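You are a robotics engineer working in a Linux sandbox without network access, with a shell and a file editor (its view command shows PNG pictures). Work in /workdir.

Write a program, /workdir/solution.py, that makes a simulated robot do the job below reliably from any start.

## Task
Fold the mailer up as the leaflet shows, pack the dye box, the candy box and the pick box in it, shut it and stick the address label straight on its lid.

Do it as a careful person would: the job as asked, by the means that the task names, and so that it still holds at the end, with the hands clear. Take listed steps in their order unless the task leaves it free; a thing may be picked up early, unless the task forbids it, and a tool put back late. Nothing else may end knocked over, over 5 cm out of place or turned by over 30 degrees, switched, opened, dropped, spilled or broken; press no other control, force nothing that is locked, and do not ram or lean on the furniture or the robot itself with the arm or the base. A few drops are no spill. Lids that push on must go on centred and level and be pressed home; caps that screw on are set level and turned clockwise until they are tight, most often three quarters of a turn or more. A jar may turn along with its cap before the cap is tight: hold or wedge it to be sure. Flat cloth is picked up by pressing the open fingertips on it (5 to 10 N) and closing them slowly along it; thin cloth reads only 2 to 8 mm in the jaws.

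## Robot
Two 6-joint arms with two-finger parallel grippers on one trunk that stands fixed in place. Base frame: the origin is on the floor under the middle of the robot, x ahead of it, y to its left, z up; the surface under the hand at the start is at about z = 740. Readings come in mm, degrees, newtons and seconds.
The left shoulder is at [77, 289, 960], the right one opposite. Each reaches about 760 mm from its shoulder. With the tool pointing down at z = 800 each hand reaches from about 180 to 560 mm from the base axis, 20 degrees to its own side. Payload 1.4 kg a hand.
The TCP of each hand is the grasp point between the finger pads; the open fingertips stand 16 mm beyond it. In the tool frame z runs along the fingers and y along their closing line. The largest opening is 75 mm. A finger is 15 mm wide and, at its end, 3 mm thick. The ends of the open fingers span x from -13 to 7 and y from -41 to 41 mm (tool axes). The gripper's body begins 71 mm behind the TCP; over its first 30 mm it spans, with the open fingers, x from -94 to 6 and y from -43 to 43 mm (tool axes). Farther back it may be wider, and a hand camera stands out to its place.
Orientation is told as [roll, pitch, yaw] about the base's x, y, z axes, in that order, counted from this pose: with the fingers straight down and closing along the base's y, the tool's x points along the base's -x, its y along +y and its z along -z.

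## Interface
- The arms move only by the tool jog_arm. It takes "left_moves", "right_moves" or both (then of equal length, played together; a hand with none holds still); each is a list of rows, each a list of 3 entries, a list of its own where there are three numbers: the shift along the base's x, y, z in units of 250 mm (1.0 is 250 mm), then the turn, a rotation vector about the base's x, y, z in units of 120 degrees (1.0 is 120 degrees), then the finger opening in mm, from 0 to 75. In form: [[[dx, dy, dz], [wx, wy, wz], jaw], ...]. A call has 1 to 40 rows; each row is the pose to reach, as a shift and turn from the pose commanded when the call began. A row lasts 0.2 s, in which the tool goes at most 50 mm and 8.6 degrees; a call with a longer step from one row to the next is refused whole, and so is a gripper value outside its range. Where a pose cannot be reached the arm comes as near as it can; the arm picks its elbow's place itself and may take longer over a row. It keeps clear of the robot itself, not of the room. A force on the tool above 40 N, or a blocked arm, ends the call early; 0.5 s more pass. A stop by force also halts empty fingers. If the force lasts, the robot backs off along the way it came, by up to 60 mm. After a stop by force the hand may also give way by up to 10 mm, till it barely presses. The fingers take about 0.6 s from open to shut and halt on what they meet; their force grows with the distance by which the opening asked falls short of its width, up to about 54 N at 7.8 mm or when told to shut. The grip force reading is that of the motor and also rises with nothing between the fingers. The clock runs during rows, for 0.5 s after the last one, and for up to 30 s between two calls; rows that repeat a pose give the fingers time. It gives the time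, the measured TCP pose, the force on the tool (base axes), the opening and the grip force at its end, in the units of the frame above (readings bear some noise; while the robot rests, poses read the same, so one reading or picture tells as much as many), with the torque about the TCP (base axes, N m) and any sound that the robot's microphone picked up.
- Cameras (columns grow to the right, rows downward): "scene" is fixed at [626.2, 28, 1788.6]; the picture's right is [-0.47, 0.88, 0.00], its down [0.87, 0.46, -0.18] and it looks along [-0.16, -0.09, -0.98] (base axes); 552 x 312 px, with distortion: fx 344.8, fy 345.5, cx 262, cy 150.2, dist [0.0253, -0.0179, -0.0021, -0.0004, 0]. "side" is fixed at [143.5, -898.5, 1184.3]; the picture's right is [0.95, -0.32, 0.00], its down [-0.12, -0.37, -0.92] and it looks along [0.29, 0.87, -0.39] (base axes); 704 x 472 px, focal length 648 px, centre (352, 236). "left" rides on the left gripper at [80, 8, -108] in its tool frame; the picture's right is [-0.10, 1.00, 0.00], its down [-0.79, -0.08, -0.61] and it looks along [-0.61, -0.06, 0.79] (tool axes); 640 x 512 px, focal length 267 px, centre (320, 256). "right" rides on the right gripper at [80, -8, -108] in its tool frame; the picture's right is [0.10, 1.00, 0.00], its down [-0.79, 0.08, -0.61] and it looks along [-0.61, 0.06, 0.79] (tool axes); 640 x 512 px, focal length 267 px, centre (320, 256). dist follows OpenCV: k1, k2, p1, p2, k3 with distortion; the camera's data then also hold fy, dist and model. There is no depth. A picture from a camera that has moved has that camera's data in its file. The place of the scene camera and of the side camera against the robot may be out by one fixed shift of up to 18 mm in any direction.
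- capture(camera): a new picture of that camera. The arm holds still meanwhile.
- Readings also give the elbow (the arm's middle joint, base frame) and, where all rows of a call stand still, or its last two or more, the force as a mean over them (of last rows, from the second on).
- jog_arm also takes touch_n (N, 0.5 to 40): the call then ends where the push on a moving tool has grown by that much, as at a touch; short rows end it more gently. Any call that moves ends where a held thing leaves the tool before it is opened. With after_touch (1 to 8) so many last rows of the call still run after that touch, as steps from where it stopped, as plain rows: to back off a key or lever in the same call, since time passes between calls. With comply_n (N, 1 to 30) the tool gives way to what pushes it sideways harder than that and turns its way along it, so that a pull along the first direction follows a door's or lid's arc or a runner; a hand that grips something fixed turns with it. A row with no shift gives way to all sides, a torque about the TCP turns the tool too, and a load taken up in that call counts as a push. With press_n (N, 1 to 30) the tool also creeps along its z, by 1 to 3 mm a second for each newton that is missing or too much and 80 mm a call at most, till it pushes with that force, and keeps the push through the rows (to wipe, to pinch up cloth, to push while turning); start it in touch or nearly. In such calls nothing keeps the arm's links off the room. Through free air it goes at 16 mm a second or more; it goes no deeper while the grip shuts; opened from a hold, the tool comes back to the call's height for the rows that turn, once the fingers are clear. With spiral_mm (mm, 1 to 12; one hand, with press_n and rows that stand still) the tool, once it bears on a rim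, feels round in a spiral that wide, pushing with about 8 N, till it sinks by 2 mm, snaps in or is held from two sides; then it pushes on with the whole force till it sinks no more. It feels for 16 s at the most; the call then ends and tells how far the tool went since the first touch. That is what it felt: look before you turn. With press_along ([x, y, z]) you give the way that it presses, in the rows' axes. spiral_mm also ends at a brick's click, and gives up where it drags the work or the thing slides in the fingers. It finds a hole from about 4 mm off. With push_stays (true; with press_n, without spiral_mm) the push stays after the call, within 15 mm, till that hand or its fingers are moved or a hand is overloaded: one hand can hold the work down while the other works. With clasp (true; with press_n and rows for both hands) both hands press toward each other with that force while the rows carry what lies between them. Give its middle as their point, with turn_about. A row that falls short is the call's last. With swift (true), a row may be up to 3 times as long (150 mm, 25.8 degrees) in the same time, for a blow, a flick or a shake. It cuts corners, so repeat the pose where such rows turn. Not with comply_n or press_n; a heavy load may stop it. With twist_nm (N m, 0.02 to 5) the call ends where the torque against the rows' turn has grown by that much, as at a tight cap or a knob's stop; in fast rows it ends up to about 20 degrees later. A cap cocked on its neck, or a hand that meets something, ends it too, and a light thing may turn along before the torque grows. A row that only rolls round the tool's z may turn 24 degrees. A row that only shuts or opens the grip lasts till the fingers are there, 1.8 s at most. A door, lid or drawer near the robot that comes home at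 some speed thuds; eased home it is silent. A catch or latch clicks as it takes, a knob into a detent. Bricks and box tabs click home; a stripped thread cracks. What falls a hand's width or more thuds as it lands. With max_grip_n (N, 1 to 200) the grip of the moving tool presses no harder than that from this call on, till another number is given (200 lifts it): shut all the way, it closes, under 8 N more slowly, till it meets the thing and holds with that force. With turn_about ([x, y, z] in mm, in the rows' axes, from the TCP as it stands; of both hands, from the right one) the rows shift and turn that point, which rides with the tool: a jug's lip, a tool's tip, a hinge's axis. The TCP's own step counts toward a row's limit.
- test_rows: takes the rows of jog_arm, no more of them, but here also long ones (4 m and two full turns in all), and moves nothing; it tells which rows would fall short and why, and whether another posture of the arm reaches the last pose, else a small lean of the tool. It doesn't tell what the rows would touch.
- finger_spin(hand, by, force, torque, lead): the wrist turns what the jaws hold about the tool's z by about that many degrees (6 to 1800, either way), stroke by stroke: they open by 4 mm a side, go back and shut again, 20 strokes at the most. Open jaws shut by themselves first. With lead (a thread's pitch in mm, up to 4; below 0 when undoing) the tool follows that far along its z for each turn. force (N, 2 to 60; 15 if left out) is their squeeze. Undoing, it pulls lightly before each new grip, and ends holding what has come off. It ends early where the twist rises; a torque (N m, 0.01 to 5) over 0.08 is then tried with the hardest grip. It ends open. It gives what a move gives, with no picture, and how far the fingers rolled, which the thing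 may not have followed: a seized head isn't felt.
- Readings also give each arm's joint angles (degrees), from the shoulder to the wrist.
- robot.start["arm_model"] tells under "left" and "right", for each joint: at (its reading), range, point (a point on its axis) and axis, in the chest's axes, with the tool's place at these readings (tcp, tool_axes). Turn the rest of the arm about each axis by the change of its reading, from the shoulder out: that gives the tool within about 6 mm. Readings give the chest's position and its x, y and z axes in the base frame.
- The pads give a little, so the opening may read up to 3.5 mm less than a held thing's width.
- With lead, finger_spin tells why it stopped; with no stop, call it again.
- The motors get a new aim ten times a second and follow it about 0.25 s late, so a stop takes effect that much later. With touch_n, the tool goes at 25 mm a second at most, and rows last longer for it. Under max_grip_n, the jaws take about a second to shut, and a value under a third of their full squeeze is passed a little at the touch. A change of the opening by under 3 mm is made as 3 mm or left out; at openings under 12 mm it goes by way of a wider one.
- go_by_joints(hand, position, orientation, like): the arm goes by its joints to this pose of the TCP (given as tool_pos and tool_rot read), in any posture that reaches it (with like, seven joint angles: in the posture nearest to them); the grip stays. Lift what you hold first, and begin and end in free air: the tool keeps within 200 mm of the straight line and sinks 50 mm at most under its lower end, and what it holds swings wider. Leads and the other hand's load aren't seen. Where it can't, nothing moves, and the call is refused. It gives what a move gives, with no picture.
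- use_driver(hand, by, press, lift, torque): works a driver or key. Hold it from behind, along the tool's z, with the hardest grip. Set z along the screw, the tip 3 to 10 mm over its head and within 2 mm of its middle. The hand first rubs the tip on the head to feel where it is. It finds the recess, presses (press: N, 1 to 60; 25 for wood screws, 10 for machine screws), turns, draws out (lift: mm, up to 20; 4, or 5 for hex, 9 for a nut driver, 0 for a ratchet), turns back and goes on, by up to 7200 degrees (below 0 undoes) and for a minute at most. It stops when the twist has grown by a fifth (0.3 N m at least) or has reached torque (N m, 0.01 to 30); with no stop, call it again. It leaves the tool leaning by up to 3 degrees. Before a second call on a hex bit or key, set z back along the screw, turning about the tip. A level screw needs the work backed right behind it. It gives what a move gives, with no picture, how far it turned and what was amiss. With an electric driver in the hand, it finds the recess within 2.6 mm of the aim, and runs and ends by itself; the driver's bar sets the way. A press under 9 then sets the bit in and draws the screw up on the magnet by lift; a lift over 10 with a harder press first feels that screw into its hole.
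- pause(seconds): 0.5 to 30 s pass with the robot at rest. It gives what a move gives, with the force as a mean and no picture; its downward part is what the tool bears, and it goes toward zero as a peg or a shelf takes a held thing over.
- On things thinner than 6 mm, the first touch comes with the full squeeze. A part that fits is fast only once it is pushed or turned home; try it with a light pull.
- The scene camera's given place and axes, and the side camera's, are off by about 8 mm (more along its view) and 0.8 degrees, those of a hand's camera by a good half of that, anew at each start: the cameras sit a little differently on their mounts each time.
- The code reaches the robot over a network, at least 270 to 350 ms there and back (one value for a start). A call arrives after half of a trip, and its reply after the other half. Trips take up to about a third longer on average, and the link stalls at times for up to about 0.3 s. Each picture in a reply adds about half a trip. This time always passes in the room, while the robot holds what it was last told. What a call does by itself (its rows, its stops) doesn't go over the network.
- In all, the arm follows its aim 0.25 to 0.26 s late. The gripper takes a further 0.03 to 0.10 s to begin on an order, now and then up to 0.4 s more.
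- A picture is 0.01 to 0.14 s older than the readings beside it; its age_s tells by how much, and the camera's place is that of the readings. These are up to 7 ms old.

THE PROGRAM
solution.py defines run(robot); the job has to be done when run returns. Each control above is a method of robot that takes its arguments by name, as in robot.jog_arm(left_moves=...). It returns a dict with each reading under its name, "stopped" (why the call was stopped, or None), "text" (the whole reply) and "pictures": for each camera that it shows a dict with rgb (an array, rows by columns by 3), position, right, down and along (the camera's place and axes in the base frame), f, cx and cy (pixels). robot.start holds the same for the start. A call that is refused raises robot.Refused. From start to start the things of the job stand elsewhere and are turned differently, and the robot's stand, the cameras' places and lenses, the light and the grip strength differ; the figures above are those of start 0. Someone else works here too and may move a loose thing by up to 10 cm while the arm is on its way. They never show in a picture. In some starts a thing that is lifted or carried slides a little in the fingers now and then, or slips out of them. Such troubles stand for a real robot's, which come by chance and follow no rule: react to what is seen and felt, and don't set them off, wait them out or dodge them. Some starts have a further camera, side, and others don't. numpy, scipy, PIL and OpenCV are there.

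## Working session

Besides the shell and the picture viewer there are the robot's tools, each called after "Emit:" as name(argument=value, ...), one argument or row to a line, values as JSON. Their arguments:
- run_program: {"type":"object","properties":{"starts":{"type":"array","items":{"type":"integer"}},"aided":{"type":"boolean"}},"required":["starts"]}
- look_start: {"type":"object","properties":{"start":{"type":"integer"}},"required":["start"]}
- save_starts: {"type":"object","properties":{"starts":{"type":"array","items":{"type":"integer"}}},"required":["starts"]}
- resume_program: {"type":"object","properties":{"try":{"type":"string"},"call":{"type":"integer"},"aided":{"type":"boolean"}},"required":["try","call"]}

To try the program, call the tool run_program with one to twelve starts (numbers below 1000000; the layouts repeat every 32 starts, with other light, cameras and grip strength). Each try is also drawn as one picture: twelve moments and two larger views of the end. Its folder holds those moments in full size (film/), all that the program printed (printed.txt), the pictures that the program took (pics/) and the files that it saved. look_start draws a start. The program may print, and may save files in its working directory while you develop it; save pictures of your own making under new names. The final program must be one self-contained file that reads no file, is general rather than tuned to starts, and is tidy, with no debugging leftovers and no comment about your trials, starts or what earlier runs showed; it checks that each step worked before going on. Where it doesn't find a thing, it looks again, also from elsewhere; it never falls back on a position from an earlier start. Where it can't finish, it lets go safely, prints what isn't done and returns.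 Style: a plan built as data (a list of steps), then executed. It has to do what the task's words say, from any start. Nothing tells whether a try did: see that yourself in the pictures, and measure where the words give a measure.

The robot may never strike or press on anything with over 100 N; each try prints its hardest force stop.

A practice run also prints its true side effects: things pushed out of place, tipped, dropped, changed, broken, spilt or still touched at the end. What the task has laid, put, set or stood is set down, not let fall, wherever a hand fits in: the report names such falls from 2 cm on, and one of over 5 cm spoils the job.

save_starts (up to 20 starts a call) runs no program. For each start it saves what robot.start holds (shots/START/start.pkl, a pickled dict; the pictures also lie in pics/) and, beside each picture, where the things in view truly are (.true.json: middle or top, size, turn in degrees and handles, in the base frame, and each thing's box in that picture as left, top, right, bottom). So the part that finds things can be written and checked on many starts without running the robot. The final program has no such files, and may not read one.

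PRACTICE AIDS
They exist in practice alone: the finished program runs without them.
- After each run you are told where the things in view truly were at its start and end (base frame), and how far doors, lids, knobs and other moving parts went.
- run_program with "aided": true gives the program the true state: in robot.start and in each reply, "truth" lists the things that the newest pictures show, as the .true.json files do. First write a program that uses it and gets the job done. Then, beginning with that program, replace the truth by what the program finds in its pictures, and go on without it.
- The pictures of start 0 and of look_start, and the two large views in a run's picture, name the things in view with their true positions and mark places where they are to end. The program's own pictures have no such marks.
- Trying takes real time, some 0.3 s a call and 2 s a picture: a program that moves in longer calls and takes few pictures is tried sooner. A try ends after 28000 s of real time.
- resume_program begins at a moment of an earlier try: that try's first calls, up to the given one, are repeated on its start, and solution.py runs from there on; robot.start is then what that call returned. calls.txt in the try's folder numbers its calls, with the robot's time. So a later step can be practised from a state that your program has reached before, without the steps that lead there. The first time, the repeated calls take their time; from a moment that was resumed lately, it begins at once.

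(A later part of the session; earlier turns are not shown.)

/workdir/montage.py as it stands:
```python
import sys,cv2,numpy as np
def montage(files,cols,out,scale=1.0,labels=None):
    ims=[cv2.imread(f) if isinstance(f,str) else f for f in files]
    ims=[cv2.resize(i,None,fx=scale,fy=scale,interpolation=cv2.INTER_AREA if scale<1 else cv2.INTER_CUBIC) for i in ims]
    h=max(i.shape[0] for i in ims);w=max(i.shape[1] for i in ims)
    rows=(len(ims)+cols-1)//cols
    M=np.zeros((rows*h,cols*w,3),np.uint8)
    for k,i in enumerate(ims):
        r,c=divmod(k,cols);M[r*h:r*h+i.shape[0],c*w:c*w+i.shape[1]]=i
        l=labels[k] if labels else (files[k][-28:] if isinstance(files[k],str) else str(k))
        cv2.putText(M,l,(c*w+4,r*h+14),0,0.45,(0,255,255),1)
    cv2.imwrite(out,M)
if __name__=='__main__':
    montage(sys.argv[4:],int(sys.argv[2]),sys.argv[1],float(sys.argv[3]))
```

```bash
cd /workdir && cat src/i_fold.py src/z_plan.py
```

```text
# ---------------------------------------------------------------- folding: skills

def stroke(hand, leaf, angle, top, tilt):
    """Creases a panel upward: one finger holds the card down behind the hinge, the other turns the free edge up."""
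    flat, span = angle < 6, leaf.length * polar(angle)[0]
    behind = leaf.gap if flat else min(9, 75 - span)
    wide, tilt, grip = min(75, span + behind + 7), tilt if flat else 1.5, leaf.length - 15 if flat else 0
    astride = leaf.astride(-tilt, wide, behind if flat else wide - span - 7, 9)
    hand.travel(astride.shifted(z=70))
    hand.go(astride.shifted(z=12))
    miss = hand.miss(astride)

    def landed(jaw, height, grip=None):
        spot = leaf.astride(-tilt, jaw, behind, height, leaf.press, grip).shifted(*miss)
        return spot.centred() if flat else spot

    if not flat:
        hand.go(landed(wide, 9).pressing(0), speed=30, rest=1)
    height = 1.8 + hand.settle(landed(wide, 1.8))
    hand.go(landed(span + behind, height, grip), rest=8, max_grip_n=leaf.squeeze * (1.6 if angle > 30 else 1))
    caught = angle > 22 or hand.opening > span - 8
    if caught:
        spots = [leaf.astride(turned, hand.opening, behind, height, leaf.press, grip) for turned in np.r_[np.linspace(-tilt, 5, 8), 12:top:7, top]]
        hand.go(*spots, spin=25, rest=1)
    if not caught or flat or not 1 < hand.opening < 0.6 * leaf.length:
        turned, jaw = top if caught else -tilt, hand.opening
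        eased = leaf.astride(turned, jaw, behind, height + 1, 0, grip)
        hand.go(eased, eased, leaf.astride(turned, min(75, jaw + 12), behind, height + 2), rest=2, max_grip_n=leaf.squeeze)
        hand.go(leaf.astride(0.6 * turned, 75, behind, 35), leaf.astride(0, 75, behind, 90), max_grip_n=200)
        return
    hand.go(leaf.astride(0, 3, HALF, height + 1, 8, 0), rest=4, max_grip_n=200)
    hand.go(*[leaf.astride(turned, 3, HALF, height + 1 + turned / 30, 0.6 * leaf.press, 0) for turned in np.linspace(0, 25, 9)],
            spin=20, rest=3)
    hand.go(*[leaf.astride(turned, 3, HALF, height + 2, 2, 0) for turned in np.linspace(25, -10, 5)])
    hand.go(leaf.astride(-10, 24, 10, height + 5), rest=3)
    hand.go(leaf.astride(-5, 24, -5, height + 90))


def look_at_leaf(job, hand, leaf):
    """Measures a panel's crease from above and in front, however the mailer is turned."""
    target = job.mailer.to_base(hand.mirror @ vec(*leaf.hinge, 0))
    spot = OVER_FRONT.shifted(-50, 64) if leaf.crease == "front wall" else ABOVE.shifted(-100, -92)
    job.look(hand, spot, {leaf.crease: (-2, 100)}, Frame(*target[:2]))
    return job.angle(leaf.crease)


def raise_leaf(job, hand, leaf, goal, top=44):
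    """Strokes a panel up till it stays at an angle."""
    for tilt in (2.2, 3.4, 1.2, 4.6, 2.8, 0.4, 5.4, 1.8, 4.0, 2.4):
        if look_at_leaf(job, hand, leaf) >= goal:
            return
        stroke(hand, leaf, job.angle(leaf.crease), top, tilt)
    raise Trouble(f"the {leaf.crease} does not come up")


def take_leaf(job, hand, leaf, radius, angle):
    """Pinches a panel that stands up, with the fingers at an angle near its own."""
    around = leaf.pinched(angle, radius, 40 if angle > 55 else 30)
    hand.travel(around.backed(55), rest=1)
    hand.go(around, speed=80, rest=1)
    try:
        hand.pinch(leaf.pinched(angle, radius))
    except Trouble:
        hand.leave(30)
        raise


def best_handle(job, way):
    """The hand and the back ear by which the blank gets farthest along a way, and how far that is."""
    def progress(choice):
        hand, leaf = choice
        angle = job.angle(leaf.crease)
        hold = leaf.pinched(max(angle, 50), 30)
        start = hand.leeway([hold, hold.backed(55)] + (leaf.strokes() if angle < 42 else []))
        leeways = np.array([start] + [hand.leeway([hold], place) for place in way])
        count = int(np.argmax(np.append(leeways, -1) < 4)) - 1
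        return count * (1 if angle < 42 else 2) + min(leeways[:count + 1].min(initial=60), 15) / 20, count

    choices = [(hand, back_ear(hand, sign, flip, lean)) for hand in job.rig.hands
               for sign in (1, -1) for lean in (25, -25, 12, -12, 0, 32, -32) for flip in (0, 180)]
    best = max(choices, key=progress)
    return *best, progress(best)[1]


def bring_blank(job, spots, slack=6):
    """Slides the blank, by a back ear, to a place for the work at these spots."""
    demand = mailer_demand(job, spots)
    goal = best_station(job, demand, job.mailer)
    for _ in range(8):
        if demand.cost(job.mailer) < demand.cost(goal) + slack:
            return
        way = route(job, goal)
        hand, leaf, count = best_handle(job, way)
        if count < 1:
            raise Trouble("no ear of the blank is within reach")
        rest(hand.other)
        if look_at_leaf(job, hand, leaf) < 42:
            raise_leaf(job, hand, leaf, 45)
            continue
        angle = job.angle(leaf.crease) + 3
        take_leaf(job, hand, leaf, 30, angle)
        carry(job, hand, leaf.pinched(angle, 30), way[:count])
        hand.leave(22, 60)
        look_at_leaf(job, hand, leaf)
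        slack = max(slack, 25)
    raise Trouble("the blank does not come to its place")


@contextmanager
def held_down(hand, spot):
    """The hand presses the card on the table meanwhile."""
    hand.travel(spot.pressing(0).shifted(z=90))
    hand.go(spot.pressing(0).shifted(z=14), rest=1)
    hand.settle(spot)
    yield
    hand.go(spot.pressing(0).shifted(z=90))
    rest(hand)


def lay_out(job):
    """Clears the boxes out of the way and brings the blank to where both hands can work on it."""
    work = side_work(job) + front_stroke_work(job.rig.right)
    park_boxes(job, work_area(job, work))
    bring_blank(job, work)


def fold_back_ear(job, hand):
    leaf = back_ear(hand)
    if hand.leeway(leaf.strokes()) < 8:
        leaf = back_ear(hand, lean=31)
    rest(hand.other)
    raise_leaf(job, hand, leaf, 44)
    if job.angle(leaf.crease) > 82:
        return
    with held_down(hand.other, ON_BASE):
        for _ in range(3):
            if look_at_leaf(job, hand, leaf) > 82:
                break
            hand.go(ear_push(35, 62).shifted(z=70), ear_push(35, 62))
            hand.go(*[ear_push(angle, force=max(0, angle - 70) / 13) for angle in np.linspace(50, 158, 9)], speed=50, rest=8)
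            hand.go(*[ear_push(angle) for angle in (130, 100, 75)], ear_push(65, 70), ear_push(70, 120), speed=90)
    if look_at_leaf(job, hand, leaf) < 78:
        raise Trouble(f"the {leaf.crease} does not stay up")


def crease_inner_wall(job, hand):
    """Lifts the inner wall's edge a little, so that a finger gets under it later."""
    rest(hand.other)
    raise_leaf(job, hand, inner_wall(hand), 10)


def fold_front_wall(job):
    """Strokes the front wall up, then bends it well beyond upright so that it stays standing."""
    def cost(hand):
        demand = mailer_demand(job, front_wall_work(hand))
        return demand.cost(best_station(job, demand, job.mailer)) + mailer_demand(job, front_stroke_work(hand)).cost(job.mailer)

    hand = min(job.rig.hands[::-1], key=cost)
    rest(hand.other)
    if job.angle("front wall") < 48:
        if hand.leeway([spot for _, spot in front_stroke_work(hand)]) < 0:
            bring_blank(job, front_stroke_work(hand))
            rest(hand.other)
        raise_leaf(job, hand, front_wall(), 48, top=40)
    leaf = front_wall(20, 35)
    for _ in range(3):
        angle = look_at_leaf(job, hand, leaf)
        if angle > 80:
            return
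        angle = max(angle, min(angle + 9, 80))
        take_leaf(job, hand, leaf, 34, angle)
        carry(job, hand, leaf.pinched(angle, 34), way_to_station(job, front_wall_work(hand)))
        hand.swing([leaf.pinched(turned, 34) for turned in np.linspace(angle, 148, 9)], 14, rest=6, push_stays=True)
        job.rig.call("pause", seconds=30)
        hand.swing([leaf.pinched(turned, 34) for turned in np.linspace(148, 85, 6)], 8)
        job.mailer.angles[leaf.crease] = 85
        hand.nudge((0, 0, 12), speed=50, rest=1)
        hand.anchor()
        carry(job, hand, leaf.pinched(85, 34), way_to_station(job, ear_work(job)))
        hand.leave()
    raise Trouble("the front wall does not stay up")


def fold_front_ear(job, hand):
    crease = f"{hand.name} front ear"
    spans = {"front wall": (70, 100), crease: (-35, 110)}
    rest(hand)
    with held_down(hand.other, ON_SIDE):
        for _ in range(4):
            job.look(hand, OVER_FRONT, spans)
            angle = job.angle(crease)
            if angle > 80:
                return
            start = max(angle, 14)
            around = front_ear_hold(angle, 56, start)
            hand.go(around.shifted(z=80), around, rest=1)
            hand.go(front_ear_hold(start, 10), speed=20)
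            hand.pinch(front_ear_hold(start))
            hand.go(*[front_ear_hold(turned) for turned in np.linspace(start, 158, 12)], rest=10)
            hand.go(*[front_ear_hold(turned) for turned in np.linspace(158, 87, 6)])
            hand.grip(24)
            hand.go(front_ear_hold(87, 24).shifted(z=80))
            job.mailer.angles[crease] = 87
    raise Trouble(f"the {crease} does not stay folded")


def raise_back_wall(job):
    """Swings the back wall up by its ears. The left hand keeps it up."""
    count = 2 if min(hand.leeway([spot]) for hand, spot in raising_work(job, 2)) > 3 else 4
    rest(job.rig.left)
    rest(job.rig.right)
    for hand, first, last, lean in raising_grips(job, count):
        crease = f"{hand.name} back ear"
        job.look(hand, ABOVE.shifted(20, -first, first / 2), {"back wall": (first - 15, first + 10), crease: (65, 105)})
        first, ear = job.angle("back wall"), job.angle(crease)
        around = back_ear_hold(first, lean, ear, 30)
        hand.travel(around.backed(80))
        hand.go(around.backed(40))
        hand.go(around, speed=80, rest=1)
        hand.pinch(back_ear_hold(first, lean, ear))
        if hand.other.opening < 10 and first > 10:
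            hand.other.leave(distance=70)
            rest(hand.other)
        walls = np.linspace(first, last, 8)
        hand.swing([back_ear_hold(wall, lean, np.interp(wall - first, (0, 20), (ear, 90))) for wall in walls],
                   8 if last < 50 else 14, rest=5, push_stays=True)
        job.mailer.angles.update({"back wall": last, crease: 90})
    job.look(job.rig.right, BEFORE, {"back wall": (60, 100)})
    if job.angle("back wall") < 78:
        raise Trouble("the back wall does not come up")


def slide_by_ear(job):
    """The left hand, which holds the back wall up, slides the mailer to where the right wall can be rolled."""
    hand, way = job.rig.left, way_to_station(job, roll_work(job.rig.right))
    if way:
        rest(hand.other)
        hold = hand.spot()
        spots = [replace(hold, tip=hand.mirror @ job.mailer.to_local(place.to_base(hand.mirror @ hold.tip)),
                         turn=hand.mirror @ job.mailer.axes.T @ place.axes @ hand.mirror @ hold.turn) for place in way]
        hand.swing([hold] + spots, 6, rest=2, push_stays=True)
        job.mailer.put(way[-1])


def roll_wall(job, hand):
    """Rolls a side wall over the two ears and presses it home. The other hand holds the mailer."""
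    name = hand.name
    job.look(hand, BEFORE.shifted(70), {f"{name} inner wall": (0, 40)})
    hand.travel(ROLL_START[0])
    hand.go(ROLL_START[1])
    hand.go(ROLL_START[-1], speed=60, rest=2)
    hand.go(*ROLL_UP, speed=50, rest=1)
    heard = hand.go(*ROLL_IN, speed=30, rest=1)
    for spot in ROLL_HOME[:-1]:
        heard += hand.go(spot, speed=20, rest=2)
    heard += hand.go(ROLL_HOME[-1], speed=20, rest=6, max_grip_n=12)
    for _ in range(3):
        if "click" not in heard:
            heard += hand.grip(0, rest=6, press_n=24, press_along=DOWN, push_stays=True)
    job.mailer.angles.update({f"{name} outer wall": 90, f"{name} wall top": 85, f"{name} inner wall": 95})
    job.mailer.angles.update({"front wall": 90, "back wall": 90, f"{name} back ear": 90, f"{name} front ear": 90})
    hand.grip(30, max_grip_n=200)
    hand.anchor()
    hand.go(ON_WALL.opened(30).shifted(z=60), speed=80)
    if "click" not in heard:
        raise Trouble(f"the {name} wall did not click home")


def take_wall(hand, spot, back):
    """Takes hold of a standing wall from above."""
    hand.travel(spot.opened(34).backed(back))
    hand.go(spot.opened(34).backed(42), rest=1)
    hand.go(spot.opened(34), speed=80, rest=1)
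    hand.pinch(spot)
    hand.go(spot.pressing(8), rest=1)


def release_wall(hand):
    hand.grip(30)
    hand.nudge(-60 * hand.aim[1][:, 2], speed=100)
    rest(hand)


def fold_right_wall(job):
    slide_by_ear(job)
    roll_wall(job, job.rig.right)


def fold_left_wall(job):
    left, right = job.rig.hands
    job.look(right, BEFORE)
    take_wall(right, ON_WALL, 85)
    if left.opening < 10:
        left.grip(20)
        left.anchor()
        left.nudge((0, 0, 70), speed=60)
    rest(left)
    carry(job, right, ON_WALL, way_to_station(job, roll_work(left)))
    right.go(ON_WALL.pressing(8), rest=1)
    roll_wall(job, left)
    rest(left)
    carry(job, right, ON_WALL, way_to_station(job, closing_work(job)))
    release_wall(right)


# ---------------------------------------------------------------- the plan

PLAN = [
    ("look round", survey, ()),
    ("lay the blank out", lay_out, ()),
    ("fold the right back ear", fold_back_ear, ("right",)),
    ("crease the right inner wall", crease_inner_wall, ("right",)),
    ("fold the left back ear", fold_back_ear, ("left",)),
    ("crease the left inner wall", crease_inner_wall, ("left",)),
    ("fold the front wall", fold_front_wall, ()),
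    ("fold the right front ear", fold_front_ear, ("right",)),
    ("fold the left front ear", fold_front_ear, ("left",)),
    ("raise the back wall", raise_back_wall, ()),
    ("roll the right wall", fold_right_wall, ()),
    ("roll the left wall", fold_left_wall, ()),
    ("pack the pick box", pack_box, ("pick box",)),
    ("pack the candy box", pack_box, ("candy box",)),
    ("pack the dye box", pack_box, ("dye box",)),
    ("fold the right wing", fold_wing, ("right",)),
    ("fold the left wing", fold_wing, ("left",)),
    ("fold the tuck flap", fold_flap, ()),
    ("shut the lid", shut_lid, ()),
    ("take the label", take_label, ()),
    ("stick the label on", stick_label, ()),
    ("press the label down", press_label, ()),
]


def let_go(job):
    """Opens the fingers a little and takes both hands up, clear of the work."""
    for hand in job.rig.hands:
        for _ in range(3):
            try:
                hand.aim = hand.reading()
                hand.nudge((0, 0, 4), speed=20, max_grip_n=200)
                hand.leave(min(75, hand.opening + 16), np.clip(180 - hand.spot().tip[2], 1, 70))
                rest(hand)
                break
            except Trouble as trouble:
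                print(f"While letting go: {trouble}")


def perform(job, title, action, arguments, attempts=3):
    """Does one step of the plan, and begins it anew if it goes wrong. Tells whether it is done."""
    for _ in range(attempts):
        try:
            action(job, *[getattr(job.rig, argument, argument) for argument in arguments])
            return True
        except Trouble as trouble:
            print(f"Could not {title}: {trouble}")
            let_go(job)
    return False


def run(robot):
    job = Job(robot)
    for index, step in enumerate(PLAN):
        if not perform(job, *step):
            print("Not done:", ", ".join(title for title, _, _ in PLAN[index:]))
            return
```

```bash
cd /workdir && cat src/j_pack.py src/k_shut.py src/l_label.py
```

```text
# ---------------------------------------------------------------- the boxes

PACKING_LEANS = (15, 22, 30)


def box_grip(name, lean, flip=0):
    """The open fingers round a box, in the box's frame."""
    return Spot((0, 0, 5), rz(flip) @ ry(lean) @ rz(90), BOXES[name][1] + 20).raised()


def box_demand(job, hand, name, grip, avoid):
    outline, card = dense([rectangle(*BOXES[name])], 30), job.mailer.surface()
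    standing = card[card[:, 2] > TABLE + 30]
    return Demand(job, done_by(hand, [grip, grip.shifted(z=70)]), outline, outline * 1.3, avoid, standing if len(standing) else None)


def others(job, name):
    return [box_outline(other, place) for other, place in job.boxes.items() if other != name]


def nearest_hand(job, place):
    return job.rig.left if place.y > 0 else job.rig.right


def look_for_box(job, hand, name):
    """Finds a box anew from close by, or else from farther up."""
    last = job.boxes[name]
    for distance, radius in ((230, 130), (340, 260)):
        view = job.picture_of(hand, last, 0, distance)
        view.hide(job.mailer.polygons() if job.angle("back wall") > 45 else [], 2)
        place = find_box([view], name, Chart.around(last, radius, 2.5))
        if place:
            job.boxes[name] = place
            if place.distance(last) < 60:
                return
            return look_for_box(job, hand, name)
    raise Trouble(f"the {name} is not to be found")


def move_box(job, hand, name, grip, goal, floor=0):
    """Picks a box up and sets it down on the table, or on something so high in the mailer. Tells whether it came along."""
    width, shut, over = BOXES[name][1], replace(grip, grip=0), 95 if floor else 28
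    with hand.working_in(job.boxes[name]):
        hand.travel(grip.shifted(z=80))
        hand.go(grip.shifted(z=26), rest=1)
        hand.go(grip, speed=40, rest=1)
        hand.go(shut, rest=6, max_grip_n=18)
        if abs(hand.opening - width + 1) < 5:
            hand.go(shut.shifted(z=over), speed=80)
    held = abs(hand.opening - width + 1) < 5
    with hand.working_in(goal):
        if held and floor:
            hand.travel(shut.shifted(z=over), 150)
        for spot, speed in ((shut.shifted(z=over), 150), (shut.shifted(z=floor + 8), 80), (shut.shifted(z=floor).pressing(2), 20)):
            if held:
                hand.go(spot, speed=speed, rest=1)
                held = hand.opening > width - 6
    job.boxes[name] = Frame(*hand.true_pose()[0][:2], goal.yaw)
    hand.grip(width + 8, max_grip_n=200)
    hand.nudge((0, 0, max(100 - floor, 40)), speed=100)
    return held


def rake(job, hand, name):
    """Draws a far box toward the shoulder with the fingertips."""
    frame = facing(hand, job.boxes[name])
    behind = frame.to_local(box_outline(name, job.boxes[name]))[:, 1].max() + 16
    pull = np.clip(math.hypot(frame.x - 60, frame.y - 300 * hand.side) - 450, 50, 130) + 16
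    spots = [Spot((0, behind, 4), rx(lean), 36).raised() for lean in range(10, 46, 3)]
    spot = next((spot for spot in spots if hand.leeway([spot, spot.shifted(z=40)], frame) > 2), spots[-1])
    with hand.working_in(frame):
        hand.travel(spot.shifted(v=-60, z=100))
        hand.go(spot.shifted(z=40), rest=1)
        hand.go(spot, speed=40, rest=1)
        hand.go(spot.shifted(v=-pull), speed=40, rest=1)
        hand.go(spot.shifted(v=14 - pull), spot.shifted(v=14 - pull, z=80), speed=80)
    job.boxes[name] = Frame(*frame.to_base((0, 16 - pull, 0))[:2], job.boxes[name].yaw)


def packing_demands(job, hand, name):
    """What each grip asks by which a box can go straight into the mailer."""
    near = job.table.clear_of(others(job, name))
    return {(lean, flip): box_demand(job, hand, name, box_grip(name, lean, flip), near) for lean in PACKING_LEANS for flip in (0, 180)}


def best_parking(job, hand, name, area):
    """A grip on a box and a place for it outside an area, from where it can be packed; None if it is too far to take."""
    here, near, outside = job.boxes[name], job.table.clear_of(others(job, name)), job.table.clear_of(area)
    grips = [box_grip(name, lean, flip) for lean in range(-40, 41, 10) for flip in (0, 180)]
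    takes = sorted(((demand.cost(here) + 20 * (1 - grip.turn[2, 2]), grip, demand) for grip in grips
                    for demand in [box_demand(job, hand, name, grip, near)] if demand.margins(here)[0] > 2), key=lambda take: take[0])
    if not takes:
        return None
    packing, outline, options = packing_demands(job, hand, name), dense([rectangle(*BOXES[name])], 30), []
    for x, y in corners(np.arange(job.table.front + 35, 700, 15), hand.side * np.arange(60, 520, 15)):
        crossing = job.table.room(np.linspace((here.x, here.y), (x, y), 12)).min()
        for place in [Frame(x, y, yaw) for yaw in range(0, 180, 30) if crossing > 25 and outside(vec((x, y))) > 15]:
            points = place.to_base(outline)
            spare = min(outside(points).min() + 10, near(points).min() - 8, job.table.room(points).min(), job.table.inset(points).min())
            if spare > 5:
                cost = min(demand.cost(place) for (lean, _), demand in packing.items() if lean != PACKING_LEANS[1])
                options.append((cost + max(0, 30 - spare) ** 2 / 8 + max(0, 60 - crossing) ** 2 / 20 + place.distance(here) / 40, place))
    if not options:
        raise Trouble(f"there is no room for the {name}")
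    options = sorted(options, key=lambda option: option[0])[:80]
    return min(((cost + taking + demand.cost(turned), grip, turned) for cost, place in options for taking, grip, demand in takes[:8]
                for turned in (place, Frame(place.x, place.y, place.yaw + 180))), key=lambda choice: choice[0])[1:]


def park_box(job, name, area):
    """Sees to it that a box lies outside an area and ready to be packed. Returns the hand that reaches it."""
    hand, outside, parked = nearest_hand(job, job.boxes[name]), job.table.clear_of(area), False
    rest(hand.other)
    for _ in range(8):
        look_for_box(job, hand, name)
        place = job.boxes[name]
        ready = max(demand.margins(place).min() for demand in packing_demands(job, hand, name).values()) > 1.5
        if parked or ready and outside(dense([box_outline(name, place)])).min() > 0:
            return hand
        choice = best_parking(job, hand, name, area)
        if choice:
            parked = move_box(job, hand, name, *choice)
        else:
            rake(job, hand, name)
    raise Trouble(f"the {name} cannot be set aside")


def work_area(job, spots):
    """Polygons that cover the blank's way to its place for the work at these spots, and the low hands in all the later work."""
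    free, rig = job.table.clear_of([]), job.rig
    standing = job.mailer.changed(**{"front wall": 90, "back wall": 90})
    stages = [(spots, None), (front_wall_work(rig.right), None), (ear_work(job), None), (roll_work(rig.right), standing),
              (roll_work(rig.left), standing.changed(**{"right outer wall": 90}))]
    area, place = [], job.mailer
    for work, mailer in stages:
        demand = mailer_demand(job, work, mailer, free)
        place = best_station(job, demand, place)
        way = [job.mailer] + route(job, place) if work is spots else [place]
        area += [polygon for each in way for polygon in (mailer or job.mailer).changed((each.x, each.y, each.yaw)).polygons()]
        area += [place.to_base(rectangle(24, 24) + point) for point in demand.low]
    return area


def park_boxes(job, area):
    def distance(name):
        place = job.boxes[name]
        return math.hypot(place.x - 60, abs(place.y) - 300)

    for name in sorted(job.boxes, key=distance):
        park_box(job, name, area)
    for hand in job.rig.hands:
        rest(hand)


def pack_box(job, name):
    """Sets a box down in the middle of the mailer, on those already there."""
    for _ in range(4):
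        hand = nearest_hand(job, job.boxes[name])
        rest(hand.other)
        job.look(hand, BEFORE)
        rest(hand)
        hand = park_box(job, name, [job.mailer.to_base(rectangle(300, 170))])
        demands = packing_demands(job, hand, name)
        lean, flip = min(demands, key=lambda grip: demands[grip].cost(job.boxes[name]) + grip[0] / 10)
        goal = Frame(*job.mailer.to_base((0, -2, 0))[:2], job.mailer.yaw - flip)
        packed = move_box(job, hand, name, box_grip(name, lean, flip), goal, 2 * HALF + BOX_HEIGHT * len(job.packed))
        rest(hand)
        if packed:
            job.packed.append(name)
            del job.boxes[name]
            return
    raise Trouble(f"the {name} does not get into the mailer")


def packing_work(job):
    grip = box_grip("dye box", PACKING_LEANS[0])
    return [(hand, grip.shifted(z=height)) for hand in job.rig.hands for height in (20, 90)]


# ---------------------------------------------------------------- shutting the lid

LID_HINGE = vec(0, 59, 71.6)
LID_LENGTH = 114.4


def wing_push(angle, lid=59.0, radius=40):
    """One finger behind the standing lid, the other against the back of a wing."""
    across = np.interp(angle, (0, 90, 150), (3.4, 2, HALF))
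    u, v = vec(92.5, lid) + radius * polar(-angle) + across * polar(90 - angle)
    jaw = max(0, lid + HALF + np.interp(angle, (100, 135), (12, 0)) - v)
    return Spot((u, v, 138), ry(68) @ rz(90), jaw, (-np.interp(angle, (0, 90, 160), (0, 5, 3)), 0, 0), -1)


def flap_hold(flap, lid, jaw=0):
    """The fingers on both faces of the tuck flap. Both angles count from upright, toward the robot."""
    return Spot(LID_HINGE + (45, 0, 0) + rx(lid) @ (0, 0, LID_LENGTH) + rx(flap) @ (0, 0, 36), rx(flap) @ ry(45) @ rz(90), jaw)


def flap_push(angle, lid, above=0):
    """One finger behind the lid, the other on top of the folded flap."""
    point = rx(angle) @ (0, HALF, 44)
    jaw = HALF + np.interp(angle, (60, 110), (8, 0)) - point[1]
    tip = LID_HINGE + (25, 0, 0) + rx(lid) @ (point + (0, 0, LID_LENGTH + above + 2.5))
    return Spot(tip, rx(lid) @ ry(25) @ rz(90), jaw, (0, 0, -np.interp(angle, (50, 100, 150), (0, 9, 7))), -1)


def tucking(lid, flap, back, radius, force=0, spare=0, above=0):
    """One finger on the lid so far from the flap's crease, the other on the flap, which they keep folded."""
    along = polar(lid + 90)
    crease = LID_HINGE[1:] + LID_LENGTH * along
    on_flap = crease + radius * polar(lid + flap + 90) + HALF * polar(lid + flap)
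    span = crease - back * along + (HALF + spare) * polar(lid) - on_flap
    turn = rx(math.degrees(math.atan2(span[1], span[0]))) @ ry(12 + 13 * max(0, 1 - lid / 40)) @ rz(90)
    return Spot((10, on_flap[0], on_flap[1] + above), turn, np.hypot(*span), (0, 0, -force), -1)


def on_lid(lid, v, force, back):
    return Spot((10, v, 74 + (59 - v) * math.tan(math.radians(90 - lid))), rx(back) @ ry(12) @ rz(90), 72, (0, 0, -force), 1)


def closing_work(job):
    left, right = job.rig.hands
    each = [ON_FRONT, wing_push(-22), wing_push(158)]
    shutting = [flap_hold(0, 0), flap_hold(78, -20), flap_push(60, 0), tucking(0, 113, 20, 44), tucking(67, 112, 43, 36)]
    return packing_work(job) + done_by(left, each) + done_by(right, each + shutting) + labelling_work(job)


def lid_lean(job):
    return job.angle("lid") + job.angle("back wall") - 90


@contextmanager
def held_by_front(job, hand):
    """The hand holds the mailer by its front wall meanwhile."""
    rest(hand.other)
    job.look(hand, BEFORE, {"lid": (-15, 25)})
    take_wall(hand, ON_FRONT, 85)
    yield
    release_wall(hand)


def fold_wing(job, hand):
    crease = f"{hand.name} lid wing"
    with held_by_front(job, hand.other):
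        for _ in range(4):
            job.look(hand, BESIDE, {"lid": (-15, 25), crease: (-15, 110)})
            angle = job.angle(crease)
            if angle > 84:
                rest(hand)
                return
            lid = 59 - 66.4 * math.tan(math.radians(lid_lean(job)))
            start = wing_push(angle - 12, lid, 90)
            hand.travel(start)
            hand.go(wing_push(angle - 22, lid), speed=80, rest=1)
            hand.go(*[wing_push(turned, lid) for turned in np.linspace(angle - 10, 90, 8)], speed=40, rest=1)
            hand.go(*[wing_push(turned, lid) for turned in np.linspace(100, 160, 7)], speed=30, rest=8)
            hand.go(*[wing_push(turned, lid) for turned in np.linspace(160, 70, 7)], wing_push(60, lid, 70), speed=50, rest=1)
            hand.nudge((0, 0, 60), speed=120)
            job.mailer.angles[crease] = 88
        raise Trouble(f"the {crease} does not stay folded")


def fold_flap(job):
    hand = job.rig.right
    with held_by_front(job, hand.other):
        for _ in range(5):
            job.look(hand, BESIDE, {"lid": (-15, 25), "tuck flap": (-15, 110)})
            lid, flap = lid_lean(job), job.angle("tuck flap")
            if flap > 78:
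                rest(hand)
                return
            if flap < 45:
                around = flap_hold(lid + flap, lid, 44)
                hand.travel(around.backed(70))
                hand.go(around, speed=80, rest=1)
                hand.pinch(flap_hold(lid + flap, lid))
                hand.go(*[flap_hold(*angles) for angles in np.linspace((lid + flap, lid), (78, lid - 20), 8)], rest=8)
                hand.go(*[flap_hold(*angles) for angles in np.linspace((78, lid - 20), (52, 0), 4)])
                hand.grip(30)
                hand.go(flap_hold(52, 0, 30).backed(70))
                job.mailer.angles["tuck flap"] = 58
            else:
                hand.travel(flap_push(flap, lid, 50))
                hand.go(flap_push(flap, lid, 25))
                hand.go(*[flap_push(turned, lid) for turned in np.linspace(flap, 150, 10)], speed=30, rest=6)
                hand.go(*[flap_push(turned, lid) for turned in np.linspace(150, 70, 7)], flap_push(70, lid, 40), speed=60)
                job.mailer.angles["tuck flap"] = 84
        raise Trouble("the tuck flap does not stay folded")


def shut_lid(job):
    """Brings the lid down with its flap held folded, so that the flap goes in behind the front wall."""
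    hand = job.rig.right
    rest(hand.other)
    job.look(hand, BESIDE, {"lid": (-15, 60), "tuck flap": (60, 110)})
    first = lid_lean(job)
    hand.travel(tucking(first, 90, 0, 44, spare=10, above=50))
    hand.go(tucking(first, 90, 0, 44, spare=10, above=15))
    hand.go(tucking(first, 100, 10, 44, 3, 8), tucking(first, 108, 17, 44, 5, 4), tucking(first, 113, 20, 44, 5), speed=30, rest=2)
    hand.go(*[tucking(lid, 113, 20 + 0.35 * lid, 44 - 0.1 * lid, 5) for lid in np.linspace(first, 55, 7)], speed=40, rest=1)
    hand.go(*[tucking(lid, 112, 20 + 0.35 * lid, 44 - 0.12 * lid, 5) for lid in (61, 67)], speed=30, rest=1)
    hand.go(on_lid(68, -5, 5, 15), speed=30, rest=1)
    hand.go(on_lid(80, -10, 5, 5), on_lid(90, -12, 14, 0), speed=30, rest=3)
    hand.nudge((0, 0, 60), speed=120)
    job.mailer.angles.update({"lid": 90, "tuck flap": 90})
    job.look(hand, BESIDE, {"lid": (20, 95)})
    if job.angle("lid") < 85:
        raise Trouble("the lid does not stay shut")


# ---------------------------------------------------------------- the label

LID_TOP = 72
ON_LABEL = Spot((34, 12, LID_TOP), ry(25))


def label_hold(lean, jaw=0, peeled=0):
    """The fingers on both faces of the label's free corner, in the label's frame."""
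    tip = vec(16, 0, LABEL_HEIGHT) + ry(-peeled) @ (vec(18, -16, 0) + rx(lean) @ (0, 0, 15))
    return Spot(tip, ry(-peeled) @ rx(lean) @ rz(90), jaw)


def label_on_lid(above, jaw=0, back=0):
    """The same hold, with the label over the middle of the lid."""
    return Spot(vec(34, -20 - back, LID_TOP + above) + rx(68) @ (0, 0, 15), rx(68) @ rz(90), jaw)


def labelling_work(job):
    return done_by(job.rig.right, [label_on_lid(1), label_on_lid(60, back=40)], ON_LABEL)


def look_for_label(job, hand):
    """Finds the label on its feeder anew from close by, or else from farther up."""
    last = job.label
    for distance, radius in ((200, 130), (300, 260)):
        view = job.picture_of(hand, last, LABEL_HEIGHT, distance)
        place = find_label([view], Chart.around(last, radius, 2.0))
        if place:
            job.label = place
            return look_for_label(job, hand) if place.distance(last) > 50 else None
    raise Trouble("the label is not to be found")


def take_label(job):
    """Pinches the label's free corner and peels it off the feeder."""
    hand = job.rig.right
    rest(hand.other)
    look_for_label(job, hand)

    def spots(lean):
        around = label_hold(lean, 44)
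        return [around.shifted(v=-40, z=70), around.shifted(v=-35), around, label_hold(lean, peeled=20)]

    lean = max(range(40, 76, 5), key=lambda lean: min(hand.leeway(spots(lean), job.label), 8) - abs(lean - 55) / 10)
    with hand.working_in(job.label):
        hand.travel(spots(lean)[0])
        hand.go(spots(lean)[1], rest=1)
        hand.go(label_hold(lean, 44), speed=50, rest=2)
        hand.go(label_hold(lean), rest=6, max_grip_n=200)
        hand.go(label_hold(lean, peeled=10), label_hold(lean, peeled=20).shifted(z=4), speed=10, spin=10, rest=2)
        hand.go(label_hold(lean, peeled=20).shifted(z=25), label_hold(lean).shifted(v=-20, z=90), speed=30)


def stick_label(job):
    """Lays the label on the lid. The left hand holds it down while the right one draws out from under it."""
    left, right = job.rig.hands
    job.look(left, BEFORE.shifted(z=60))
    rest(left)
    right.travel(label_on_lid(100), 120)
    right.go(label_on_lid(55), speed=60, rest=3)
    right.go(label_on_lid(8), speed=20, rest=2)
    right.go(label_on_lid(1).pressing(2), speed=20, rest=4)
    with held_down(left, ON_LABEL.pressing(10)):
        right.go(label_on_lid(3, 10), rest=4)
        right.go(label_on_lid(13, 10, 25), speed=20, rest=2)
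        right.go(label_on_lid(60, 10, 40))
    rest(right)


def press_label(job):
    hand = job.rig.right
    job.look(hand, BEFORE.shifted(z=60))
    spots = [Spot((u, v, LID_TOP + 1), rx(10)) for v in (0, 32, -32) for u in (0, 32, -32)]
    hand.travel(spots[0].shifted(z=50))
    for spot in spots:
        hand.go(spot.shifted(z=14), speed=80)
        hand.go(spot.shifted(z=4), spot.pressing(9), speed=40, rest=3)
        hand.go(spot.shifted(z=14), speed=80)
    rest(hand)
```

```bash
cd /workdir && cat dev.py dry.py off.py ed.py
```

```text
"""development wrapper: logging and truth (not part of the final program)"""
import sys,pickle,time,traceback,os,glob,re
sys.path.insert(0,'/workdir')
import numpy as np
import job
from job import *
np.set_printoptions(precision=1,suppress=True,linewidth=200)
T={};NOW={};PICS=[];MOVES=[];LOOKS=[];N=[0];J=[None];CFG=dict(override=False,last=99,verbose=False,attempts=2)
RUN=os.path.basename(os.getcwd());START=int(RUN.split('start')[-1].split('_')[0]) if 'start' in RUN else -1
def short(n): return ''.join(w[0] for w in n.split()).upper()
_call=Rig.call
def call(self,control,**a):
    N[0]+=1
    r=_call(self,control,**a)
    read={k:v for k,v in self.last.items() if k not in('pictures','truth','text')}
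    if control=='capture':
        NOW.clear()
        for t in r.get('truth') or []: T[t['name']]=NOW[t['name']]=t
        PICS.append(dict(cam=a['camera'],pic={k:v for k,v in r['pictures'][a['camera']].items() if k!='rgb'},read=read,n=N[0],truth=r.get('truth'),
                         png=cv2.imencode('.png',r['pictures'][a['camera']]['rgb'])[1],mailer=copy.deepcopy(J[0].mailer) if J[0] else None))
    else: MOVES.append(dict(n=N[0],control=control,kw={k:v for k,v in a.items() if not k.endswith('moves')},read=read,aim={h.name:h.aim for h in self.hands},
                            where=[f.name+':%d'%f.lineno for f in traceback.extract_stack()[-8:-1] if f.filename.endswith('job.py')]))
    if r.get('heard') and 'click' not in r['heard']: print('   heard',N[0],r['heard'][:60])
    return r
Rig.call=call
def true_angles(src=None): return {k[7:]:t['now'] for k,t in (src or NOW).items() if k.startswith('mailer ') and 'now' in t}
_locate=job.locate
def locate(views,mailer,spans,*a,**k):
    t0=time.process_time();seen,share=_locate(views,mailer,spans,*a,**k);tr=true_angles()
    LOOKS.append(dict(pic=len(PICS)-1,prior=copy.deepcopy(mailer),spans=spans,args=(a,k),seen=copy.deepcopy(seen),share=share,cpu=time.process_time()-t0))
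    bad=[n for n in spans if n in tr and abs(tr[n]-seen.angles[n])>5]
    if bad or share<.55 or CFG['verbose']: print('   look',len(PICS)-1,'n',N[0],'share %.2f'%share,' '.join('%s %.0f/%.0f'%(short(n),seen.angles[n],tr.get(n,np.nan)) for n in spans))
    if CFG['override']:
        for n in bad: seen.angles[n]=tr[n]
    return seen,share
job.locate=locate
_let_go=job.let_go
def let_go(j):
    print('   n',N[0],[f.name+':%d'%f.lineno for f in traceback.extract_tb(sys.exc_info()[2])][1:4])
    try: j.rig.call('capture',camera='scene')
    except Trouble: pass
    _let_go(j)
job.let_go=let_go
def save(**k):
    j=J[0];pickle.dump(dict(pics=PICS,moves=MOVES,looks=LOOKS,cal={h.name:h.calibration.values for h in j.rig.hands},wood={h.name:h.wood for h in j.rig.hands},**k),open('log.pkl','wb'))
def keep(j,i):
    robot,last=j.rig.robot,j.rig.last;j.rig.robot=None;j.rig.last={k:v for k,v in last.items() if k not in('pictures','truth')}
    os.makedirs('/workdir/states',exist_ok=True)
    pickle.dump((j,i,N[0],T),open('/workdir/states/%s_%02d_%d_%.1f.pkl'%(RUN,i,N[0],last['time']),'wb'));j.rig.robot,j.rig.last=robot,last
def restore(robot):
    t=robot.start['time'];c=[]
    for f in glob.glob('/workdir/states/*_start%d_*.pkl'%START):
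        c.append((abs(float(f[:-4].split('_')[-1])-t),f))
    f=min(c)[1];j,i,N[0],tt=pickle.load(open(f,'rb'));T.update(tt);j.rig.robot,j.rig.last=robot,robot.start
    print('resumed',os.path.basename(f),'dt %.1f'%min(c)[0]);return j,i
def state(j):
    m=j.mailer;t=T.get('mailer');s='M %.0f,%.0f,%.0f'%(m.x,m.y,m.yaw)
    if t: s+=' d%.0f,%.0f,%.0f'%(m.x-t['centre'][0],m.y-t['centre'][1],wrap(m.yaw-t['yaw']))
    return s
def main(robot,**cfg):
    CFG.update(cfg);first=0
    if robot.start['time']>1: j,first=restore(robot)
    else: j=Job(robot)
    J[0]=j;old=true_angles(T) if T else {};t0=time.time()
    try:
        for i,step in list(enumerate(PLAN))[first:CFG['last']+1]:
            if i>first: keep(j,i)
            if not perform(j,*step,attempts=CFG['attempts']): raise RuntimeError('step')
            new=true_angles(T) if T else {}
            print(i,step[1].__name__,'n%d t%.0f'%(N[0],j.rig.last['time']),state(j),' '.join('%s=%.0f'%(short(k),v) for k,v in new.items() if abs(v-old.get(k,0))>3));old=new
        keep(j,i+1)
    except Exception as e:
        print('FAILED',i,'n',N[0],repr(e)[:250],[f.name+':%d'%f.lineno for f in traceback.extract_tb(e.__traceback__)][2:])
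    for c in ('scene','side'):
        try: j.rig.call('capture',camera=c)
        except Trouble: pass
    print('end',state(j),' '.join('%s=%.0f'%(short(k),v) for k,v in true_angles(T).items() if abs(v)>3),'real %.0f'%(time.time()-t0));save()
"""dry run with an ideal robot: reach, clearances, call counts (development only)"""
from off import *
import io,contextlib
class Ideal:
    class Refused(Exception): pass
    def __init__(s,read): s.start=s.r={k:v for k,v in read.items() if k not in('pictures','truth')};s.r['time']=0;s.n=0;s.job=None;s.log=[];s.width=2.2
    def put(s,h,p,R,jaw):
        s.r=dict(s.r);s.r[h+'_tool_pos']=list(p);s.r[h+'_tool_rot']=list(Rotation.from_matrix(R@LEVEL).as_euler('xyz',degrees=True));s.r[h+'_opening']=jaw;s.r['stopped']=None;s.r['heard']='click'
    def jog_arm(s,**k):
        s.n+=1
        for hand in s.job.rig.hands:
            rows=k.get(hand.name+'_moves')
            if not rows: continue
            p0,R0=hand.aim;where=[f.name for f in __import__('traceback').extract_stack() if f.filename.endswith('job.py') and f.name not in('send','call','follow','go','perform')]
            g,l=arm_solids(hand.other);other=np.vstack([*g,dense(g[-3:],30)]);card=s.job.mailer.surface();prev=(vec(0,0,0),UPRIGHT)
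            for d,w,jaw in rows:
                d,W=vec(*d)*250,rotation(vec(*w)*120);p,R=p0+d,W@R0
                if np.linalg.norm(d-prev[0])>50.01 or np.linalg.norm(rotation_vector(W@prev[1].T))>8.6: s.log.append(('STEP',where[-2:],-99))
                prev=d,W;s.r['time']+=.2
                q=inverse(hand.side,p,R);pt,Rt,_=hand.calibration.true_pose(q)
                if leeway(hand.side,p,R)<1.01: s.log.append(('reach '+hand.name[0],where[-2:],leeway(hand.side,p,R)))
                for tag,pts,lim in (('other',other,25),('clutter',s.job.rig.clutter,8),('card',card,10 if where[-1]=='travel' else -99),('slab',SLABP,8)):
                    x=gap(pts,pt,Rt,jaw) if len(pts) else 99
                    if x<lim: s.log.append((tag+' '+hand.name[0],where[-2:],x))
            if 'move_box' in where: width=s.box
            else: width=2.2
            s.put(hand.name,p,R,max(jaw,width) if jaw==0 else jaw)
        s.r['time']+=.9;return s.r
    def go_by_joints(s,**k): s.n+=1;return s.r
    def pause(s,seconds): s.r['time']+=seconds;return s.r
SLABP=corners((166,140,110),range(-450,451,25),(855,))
job.Rig.shoot=lambda s,h=None:(setattr(s.robot,'n',s.robot.n+1),V())[1]
class V:
    def hide(s,*a): pass
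job.locate=lambda views,m,spans,far=False:(m.changed(),1)
_st=job.stroke
def stroke(hand,leaf,angle,top,tilt):
    _st(hand,leaf,angle,top,tilt);hand.rig.mailer.angles[leaf.crease]=18 if angle<6 else 31 if angle<22 else 60
job.stroke=stroke
job.Hand.push=lambda s:vec(0,0,-20)
_ep=job.ear_push
_mb=job.move_box
def move_box(j,hand,name,*a,**k):
    j.rig.robot.box=BOXES[name][1]-1;return _mb(j,hand,name,*a,**k)
job.move_box=move_box
def dry(s,scenes=pickle.load(open('v/scenes.pkl','rb')),last=99):
    r=Ideal(pickle.load(open('/workdir/shots/28/start.pkl','rb')));j=Job(r);r.job=j
    b,j.boxes,j.label,j.table=copy.deepcopy(scenes[s]);j.mailer.put(b);j.rig.clutter=j.table.clutter()
    job.find_box=lambda v,name,c:j.boxes[name];job.find_label=lambda v,c:j.label
    look=job.look_at_leaf
    def look_at_leaf(j,hand,leaf):
        if 'ear' in leaf.crease and hand.other.spot().tip[2]<20 and getattr(j,'seen',None)==leaf.crease: j.mailer.angles[leaf.crease]=87
        j.seen=leaf.crease if hand.other.spot().tip[2]<20 else None
        return look(j,hand,leaf)
    job.look_at_leaf=look_at_leaf;out=[];t0=time.process_time()
    for h in j.rig.hands: rest(h)
    r.log=[]
    try:
        for i,(title,action,args) in list(enumerate(PLAN))[1:last+1]:
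            action(j,*[getattr(j.rig,a,a) for a in args]);worst={}
            for tag,where,x in r.log: k=tag+' '+'/'.join(where);worst[k]=min(worst.get(k,99),x)
            r.log=[]
            if worst: out.append('  %d M%.0f,%.0f,%.0f '%(i,j.mailer.x,j.mailer.y,j.mailer.yaw)+'; '.join('%s %.0f'%kv for kv in worst.items()))
    except Exception as e:
        import traceback;out.append('  FAILED %d %r %s'%(i,e,[f.name+':%d'%f.lineno for f in traceback.extract_tb(e.__traceback__)][1:]))
    job.look_at_leaf=look
    print('==',s,'calls',r.n,'time %.0f cpu %.0f'%(r.r['time'],time.process_time()-t0));print('\n'.join(out),flush=True);return j
if __name__=='__main__':
    for s in sys.argv[1:]: dry(int(s))
"""offline helpers (development only)"""
import sys,pickle,glob,time
sys.path.insert(0,'/workdir')
import numpy as np,cv2,job,truths
from job import *
from montage import montage
np.set_printoptions(precision=1,suppress=True,linewidth=200)
class Fake:
    class Refused(Exception): pass
    def __init__(s,read): s.start=read
    def capture(s,camera): return {**s.p['read'],'pictures':{camera:{'rgb':rgb(s.p),**s.p['pic']}}}
def rgb(p): return cv2.imdecode(p['png'],1) if 'png' in p else p['pic']['rgb']
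def load(run): return pickle.load(open(glob.glob('/workdir/runs/%s/log.pkl'%run)[0],'rb'))
def rig_of(L=None,m=None,cal=True):
    read=L['pics'][0]['read'] if L else pickle.load(open('/workdir/shots/28/start.pkl','rb'))
    rig=Rig(Fake(read),m or Mailer())
    if L and 'cal' in L and cal:
        for h in rig.hands: h.calibration=Calibration(h.side,L['cal'][h.name]);h.wood=L.get('wood',{}).get(h.name)
    return rig
def view_of(rig,p):
    rig.robot.p=p;return rig.shoot(getattr(rig,p['cam'],None))
def true_blank(s):
    t=truths.truth(s%32)['mailer'];return Mailer(*t['centre'][:2],t['yaw'])
def drawn(view,polys,col=(0,255,255),im=None,s=1):
    if im is None:
        im=view.rgb[...,::-1].copy();im[view.open==0]//=2;im=cv2.resize(im,None,fx=s,fy=s,interpolation=cv2.INTER_CUBIC)
    for p in polys:
        o=view.outline(p)
        if len(o): cv2.polylines(im,[(((o+.5)*s-.5)*8).astype(np.int32)],True,col,1,cv2.LINE_AA,3)
    return im
def survey108(s):
    L=load('108_start%d'%s);L['cal'],b=pickle.load(open('/workdir/v/cal108.pkl','rb'))[s];b=Mailer(*b);rig=rig_of(L,b)
    return rig,b,[view_of(rig,p) for p in L['pics'] if p['cam']!='scene']
def state(run,i):
    j,i,n,T=pickle.load(open(glob.glob('/workdir/states/%s_%02d_*.pkl'%(run,i))[0],'rb'));j.rig.robot=Fake(j.rig.last);return j
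def angles(p): return {t['name'][7:]:t['now'] for t in p['truth'] or [] if t['name'].startswith('mailer ') and 'now' in t}
def moves(run,a,b,hand=None):
    """print the calls a..b: fingertip in the mailer's frame, push, opening"""
    L=load(run);rig=rig_of(L);ms=L['moves']
    for k,m in enumerate(ms):
        if a<=m['n']<=b:
            looks=[l for l in L['looks'] if L['pics'][l['pic']]['n']<m['n']]
            fr=looks[-1]['seen'] if looks else HOME;rig.last=m['read'];nxt=ms[min(k+1,len(ms)-1)];s=''
            for h in rig.hands:
                moved=k==0 or np.abs(vec(*m['read'][h.name+'_tool_pos'])-ms[k-1]['read'][h.name+'_tool_pos']).max()>.5 or abs(m['read'][h.name+'_opening']-ms[k-1]['read'][h.name+'_opening'])>.5
                if (hand is None and moved) or h.name==hand:
                    h.frame=fr;h.aim=nxt['aim'][h.name];sp=h.spot()
                    s+=' %s tip %s jaw %.1f push %s F %s'%(h.name[0],sp.tip.round(1),h.opening,h.push().round(),vec(*m['read'][h.name+'_contact_force']).round())
            print(m['n'],'%.0f'%m['read']['time'],[w for w in m['where'] if w.split(':')[0] not in('go','follow','send','call')][-1],s,m['read'].get('heard') or '',str(m['read']['stopped'] or '')[:40])
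def show_looks(run,pics,out='v/a.png',cols=2,scale=.8):
    L=load(run);rig=rig_of(L);ims=[]
    for i in pics:
        p=L['pics'][i];v=view_of(rig,p);ls=[l for l in L['looks'] if l['pic']==i]
        ims.append(drawn(v,(ls[0]['seen'] if ls else p['mailer']).polygons()) if p['cam'] in('left','right') else v.rgb[...,::-1].copy())
    montage(ims,cols,out,scale,['%d n%d %s'%(i,L['pics'][i]['n'],L['pics'][i]['cam']) for i in pics])
def looks(run):
    L=load(run)
    print(' | '.join('%d n%d %.2f '%(l['pic'],L['pics'][l['pic']]['n'],l['share'])+' '.join('%s %.0f/%.0f'%(''.join(w[0] for w in n.split()),l['seen'].angles[n],angles(L['pics'][l['pic']]).get(n,np.nan)) for n in l['spans']) for l in L['looks']))
def sub(f,a,b):
    f='/workdir/src/'+f;s=open(f).read();assert s.count(a)==1,(f,s.count(a),a);open(f,'w').write(s.replace(a,b,1))
def between(f,a,b,new):
    f='/workdir/src/'+f;s=open(f).read();i=s.index(a);k=s.index(b,i+1) if b else len(s);open(f,'w').write(s[:i]+new+s[k:])
```

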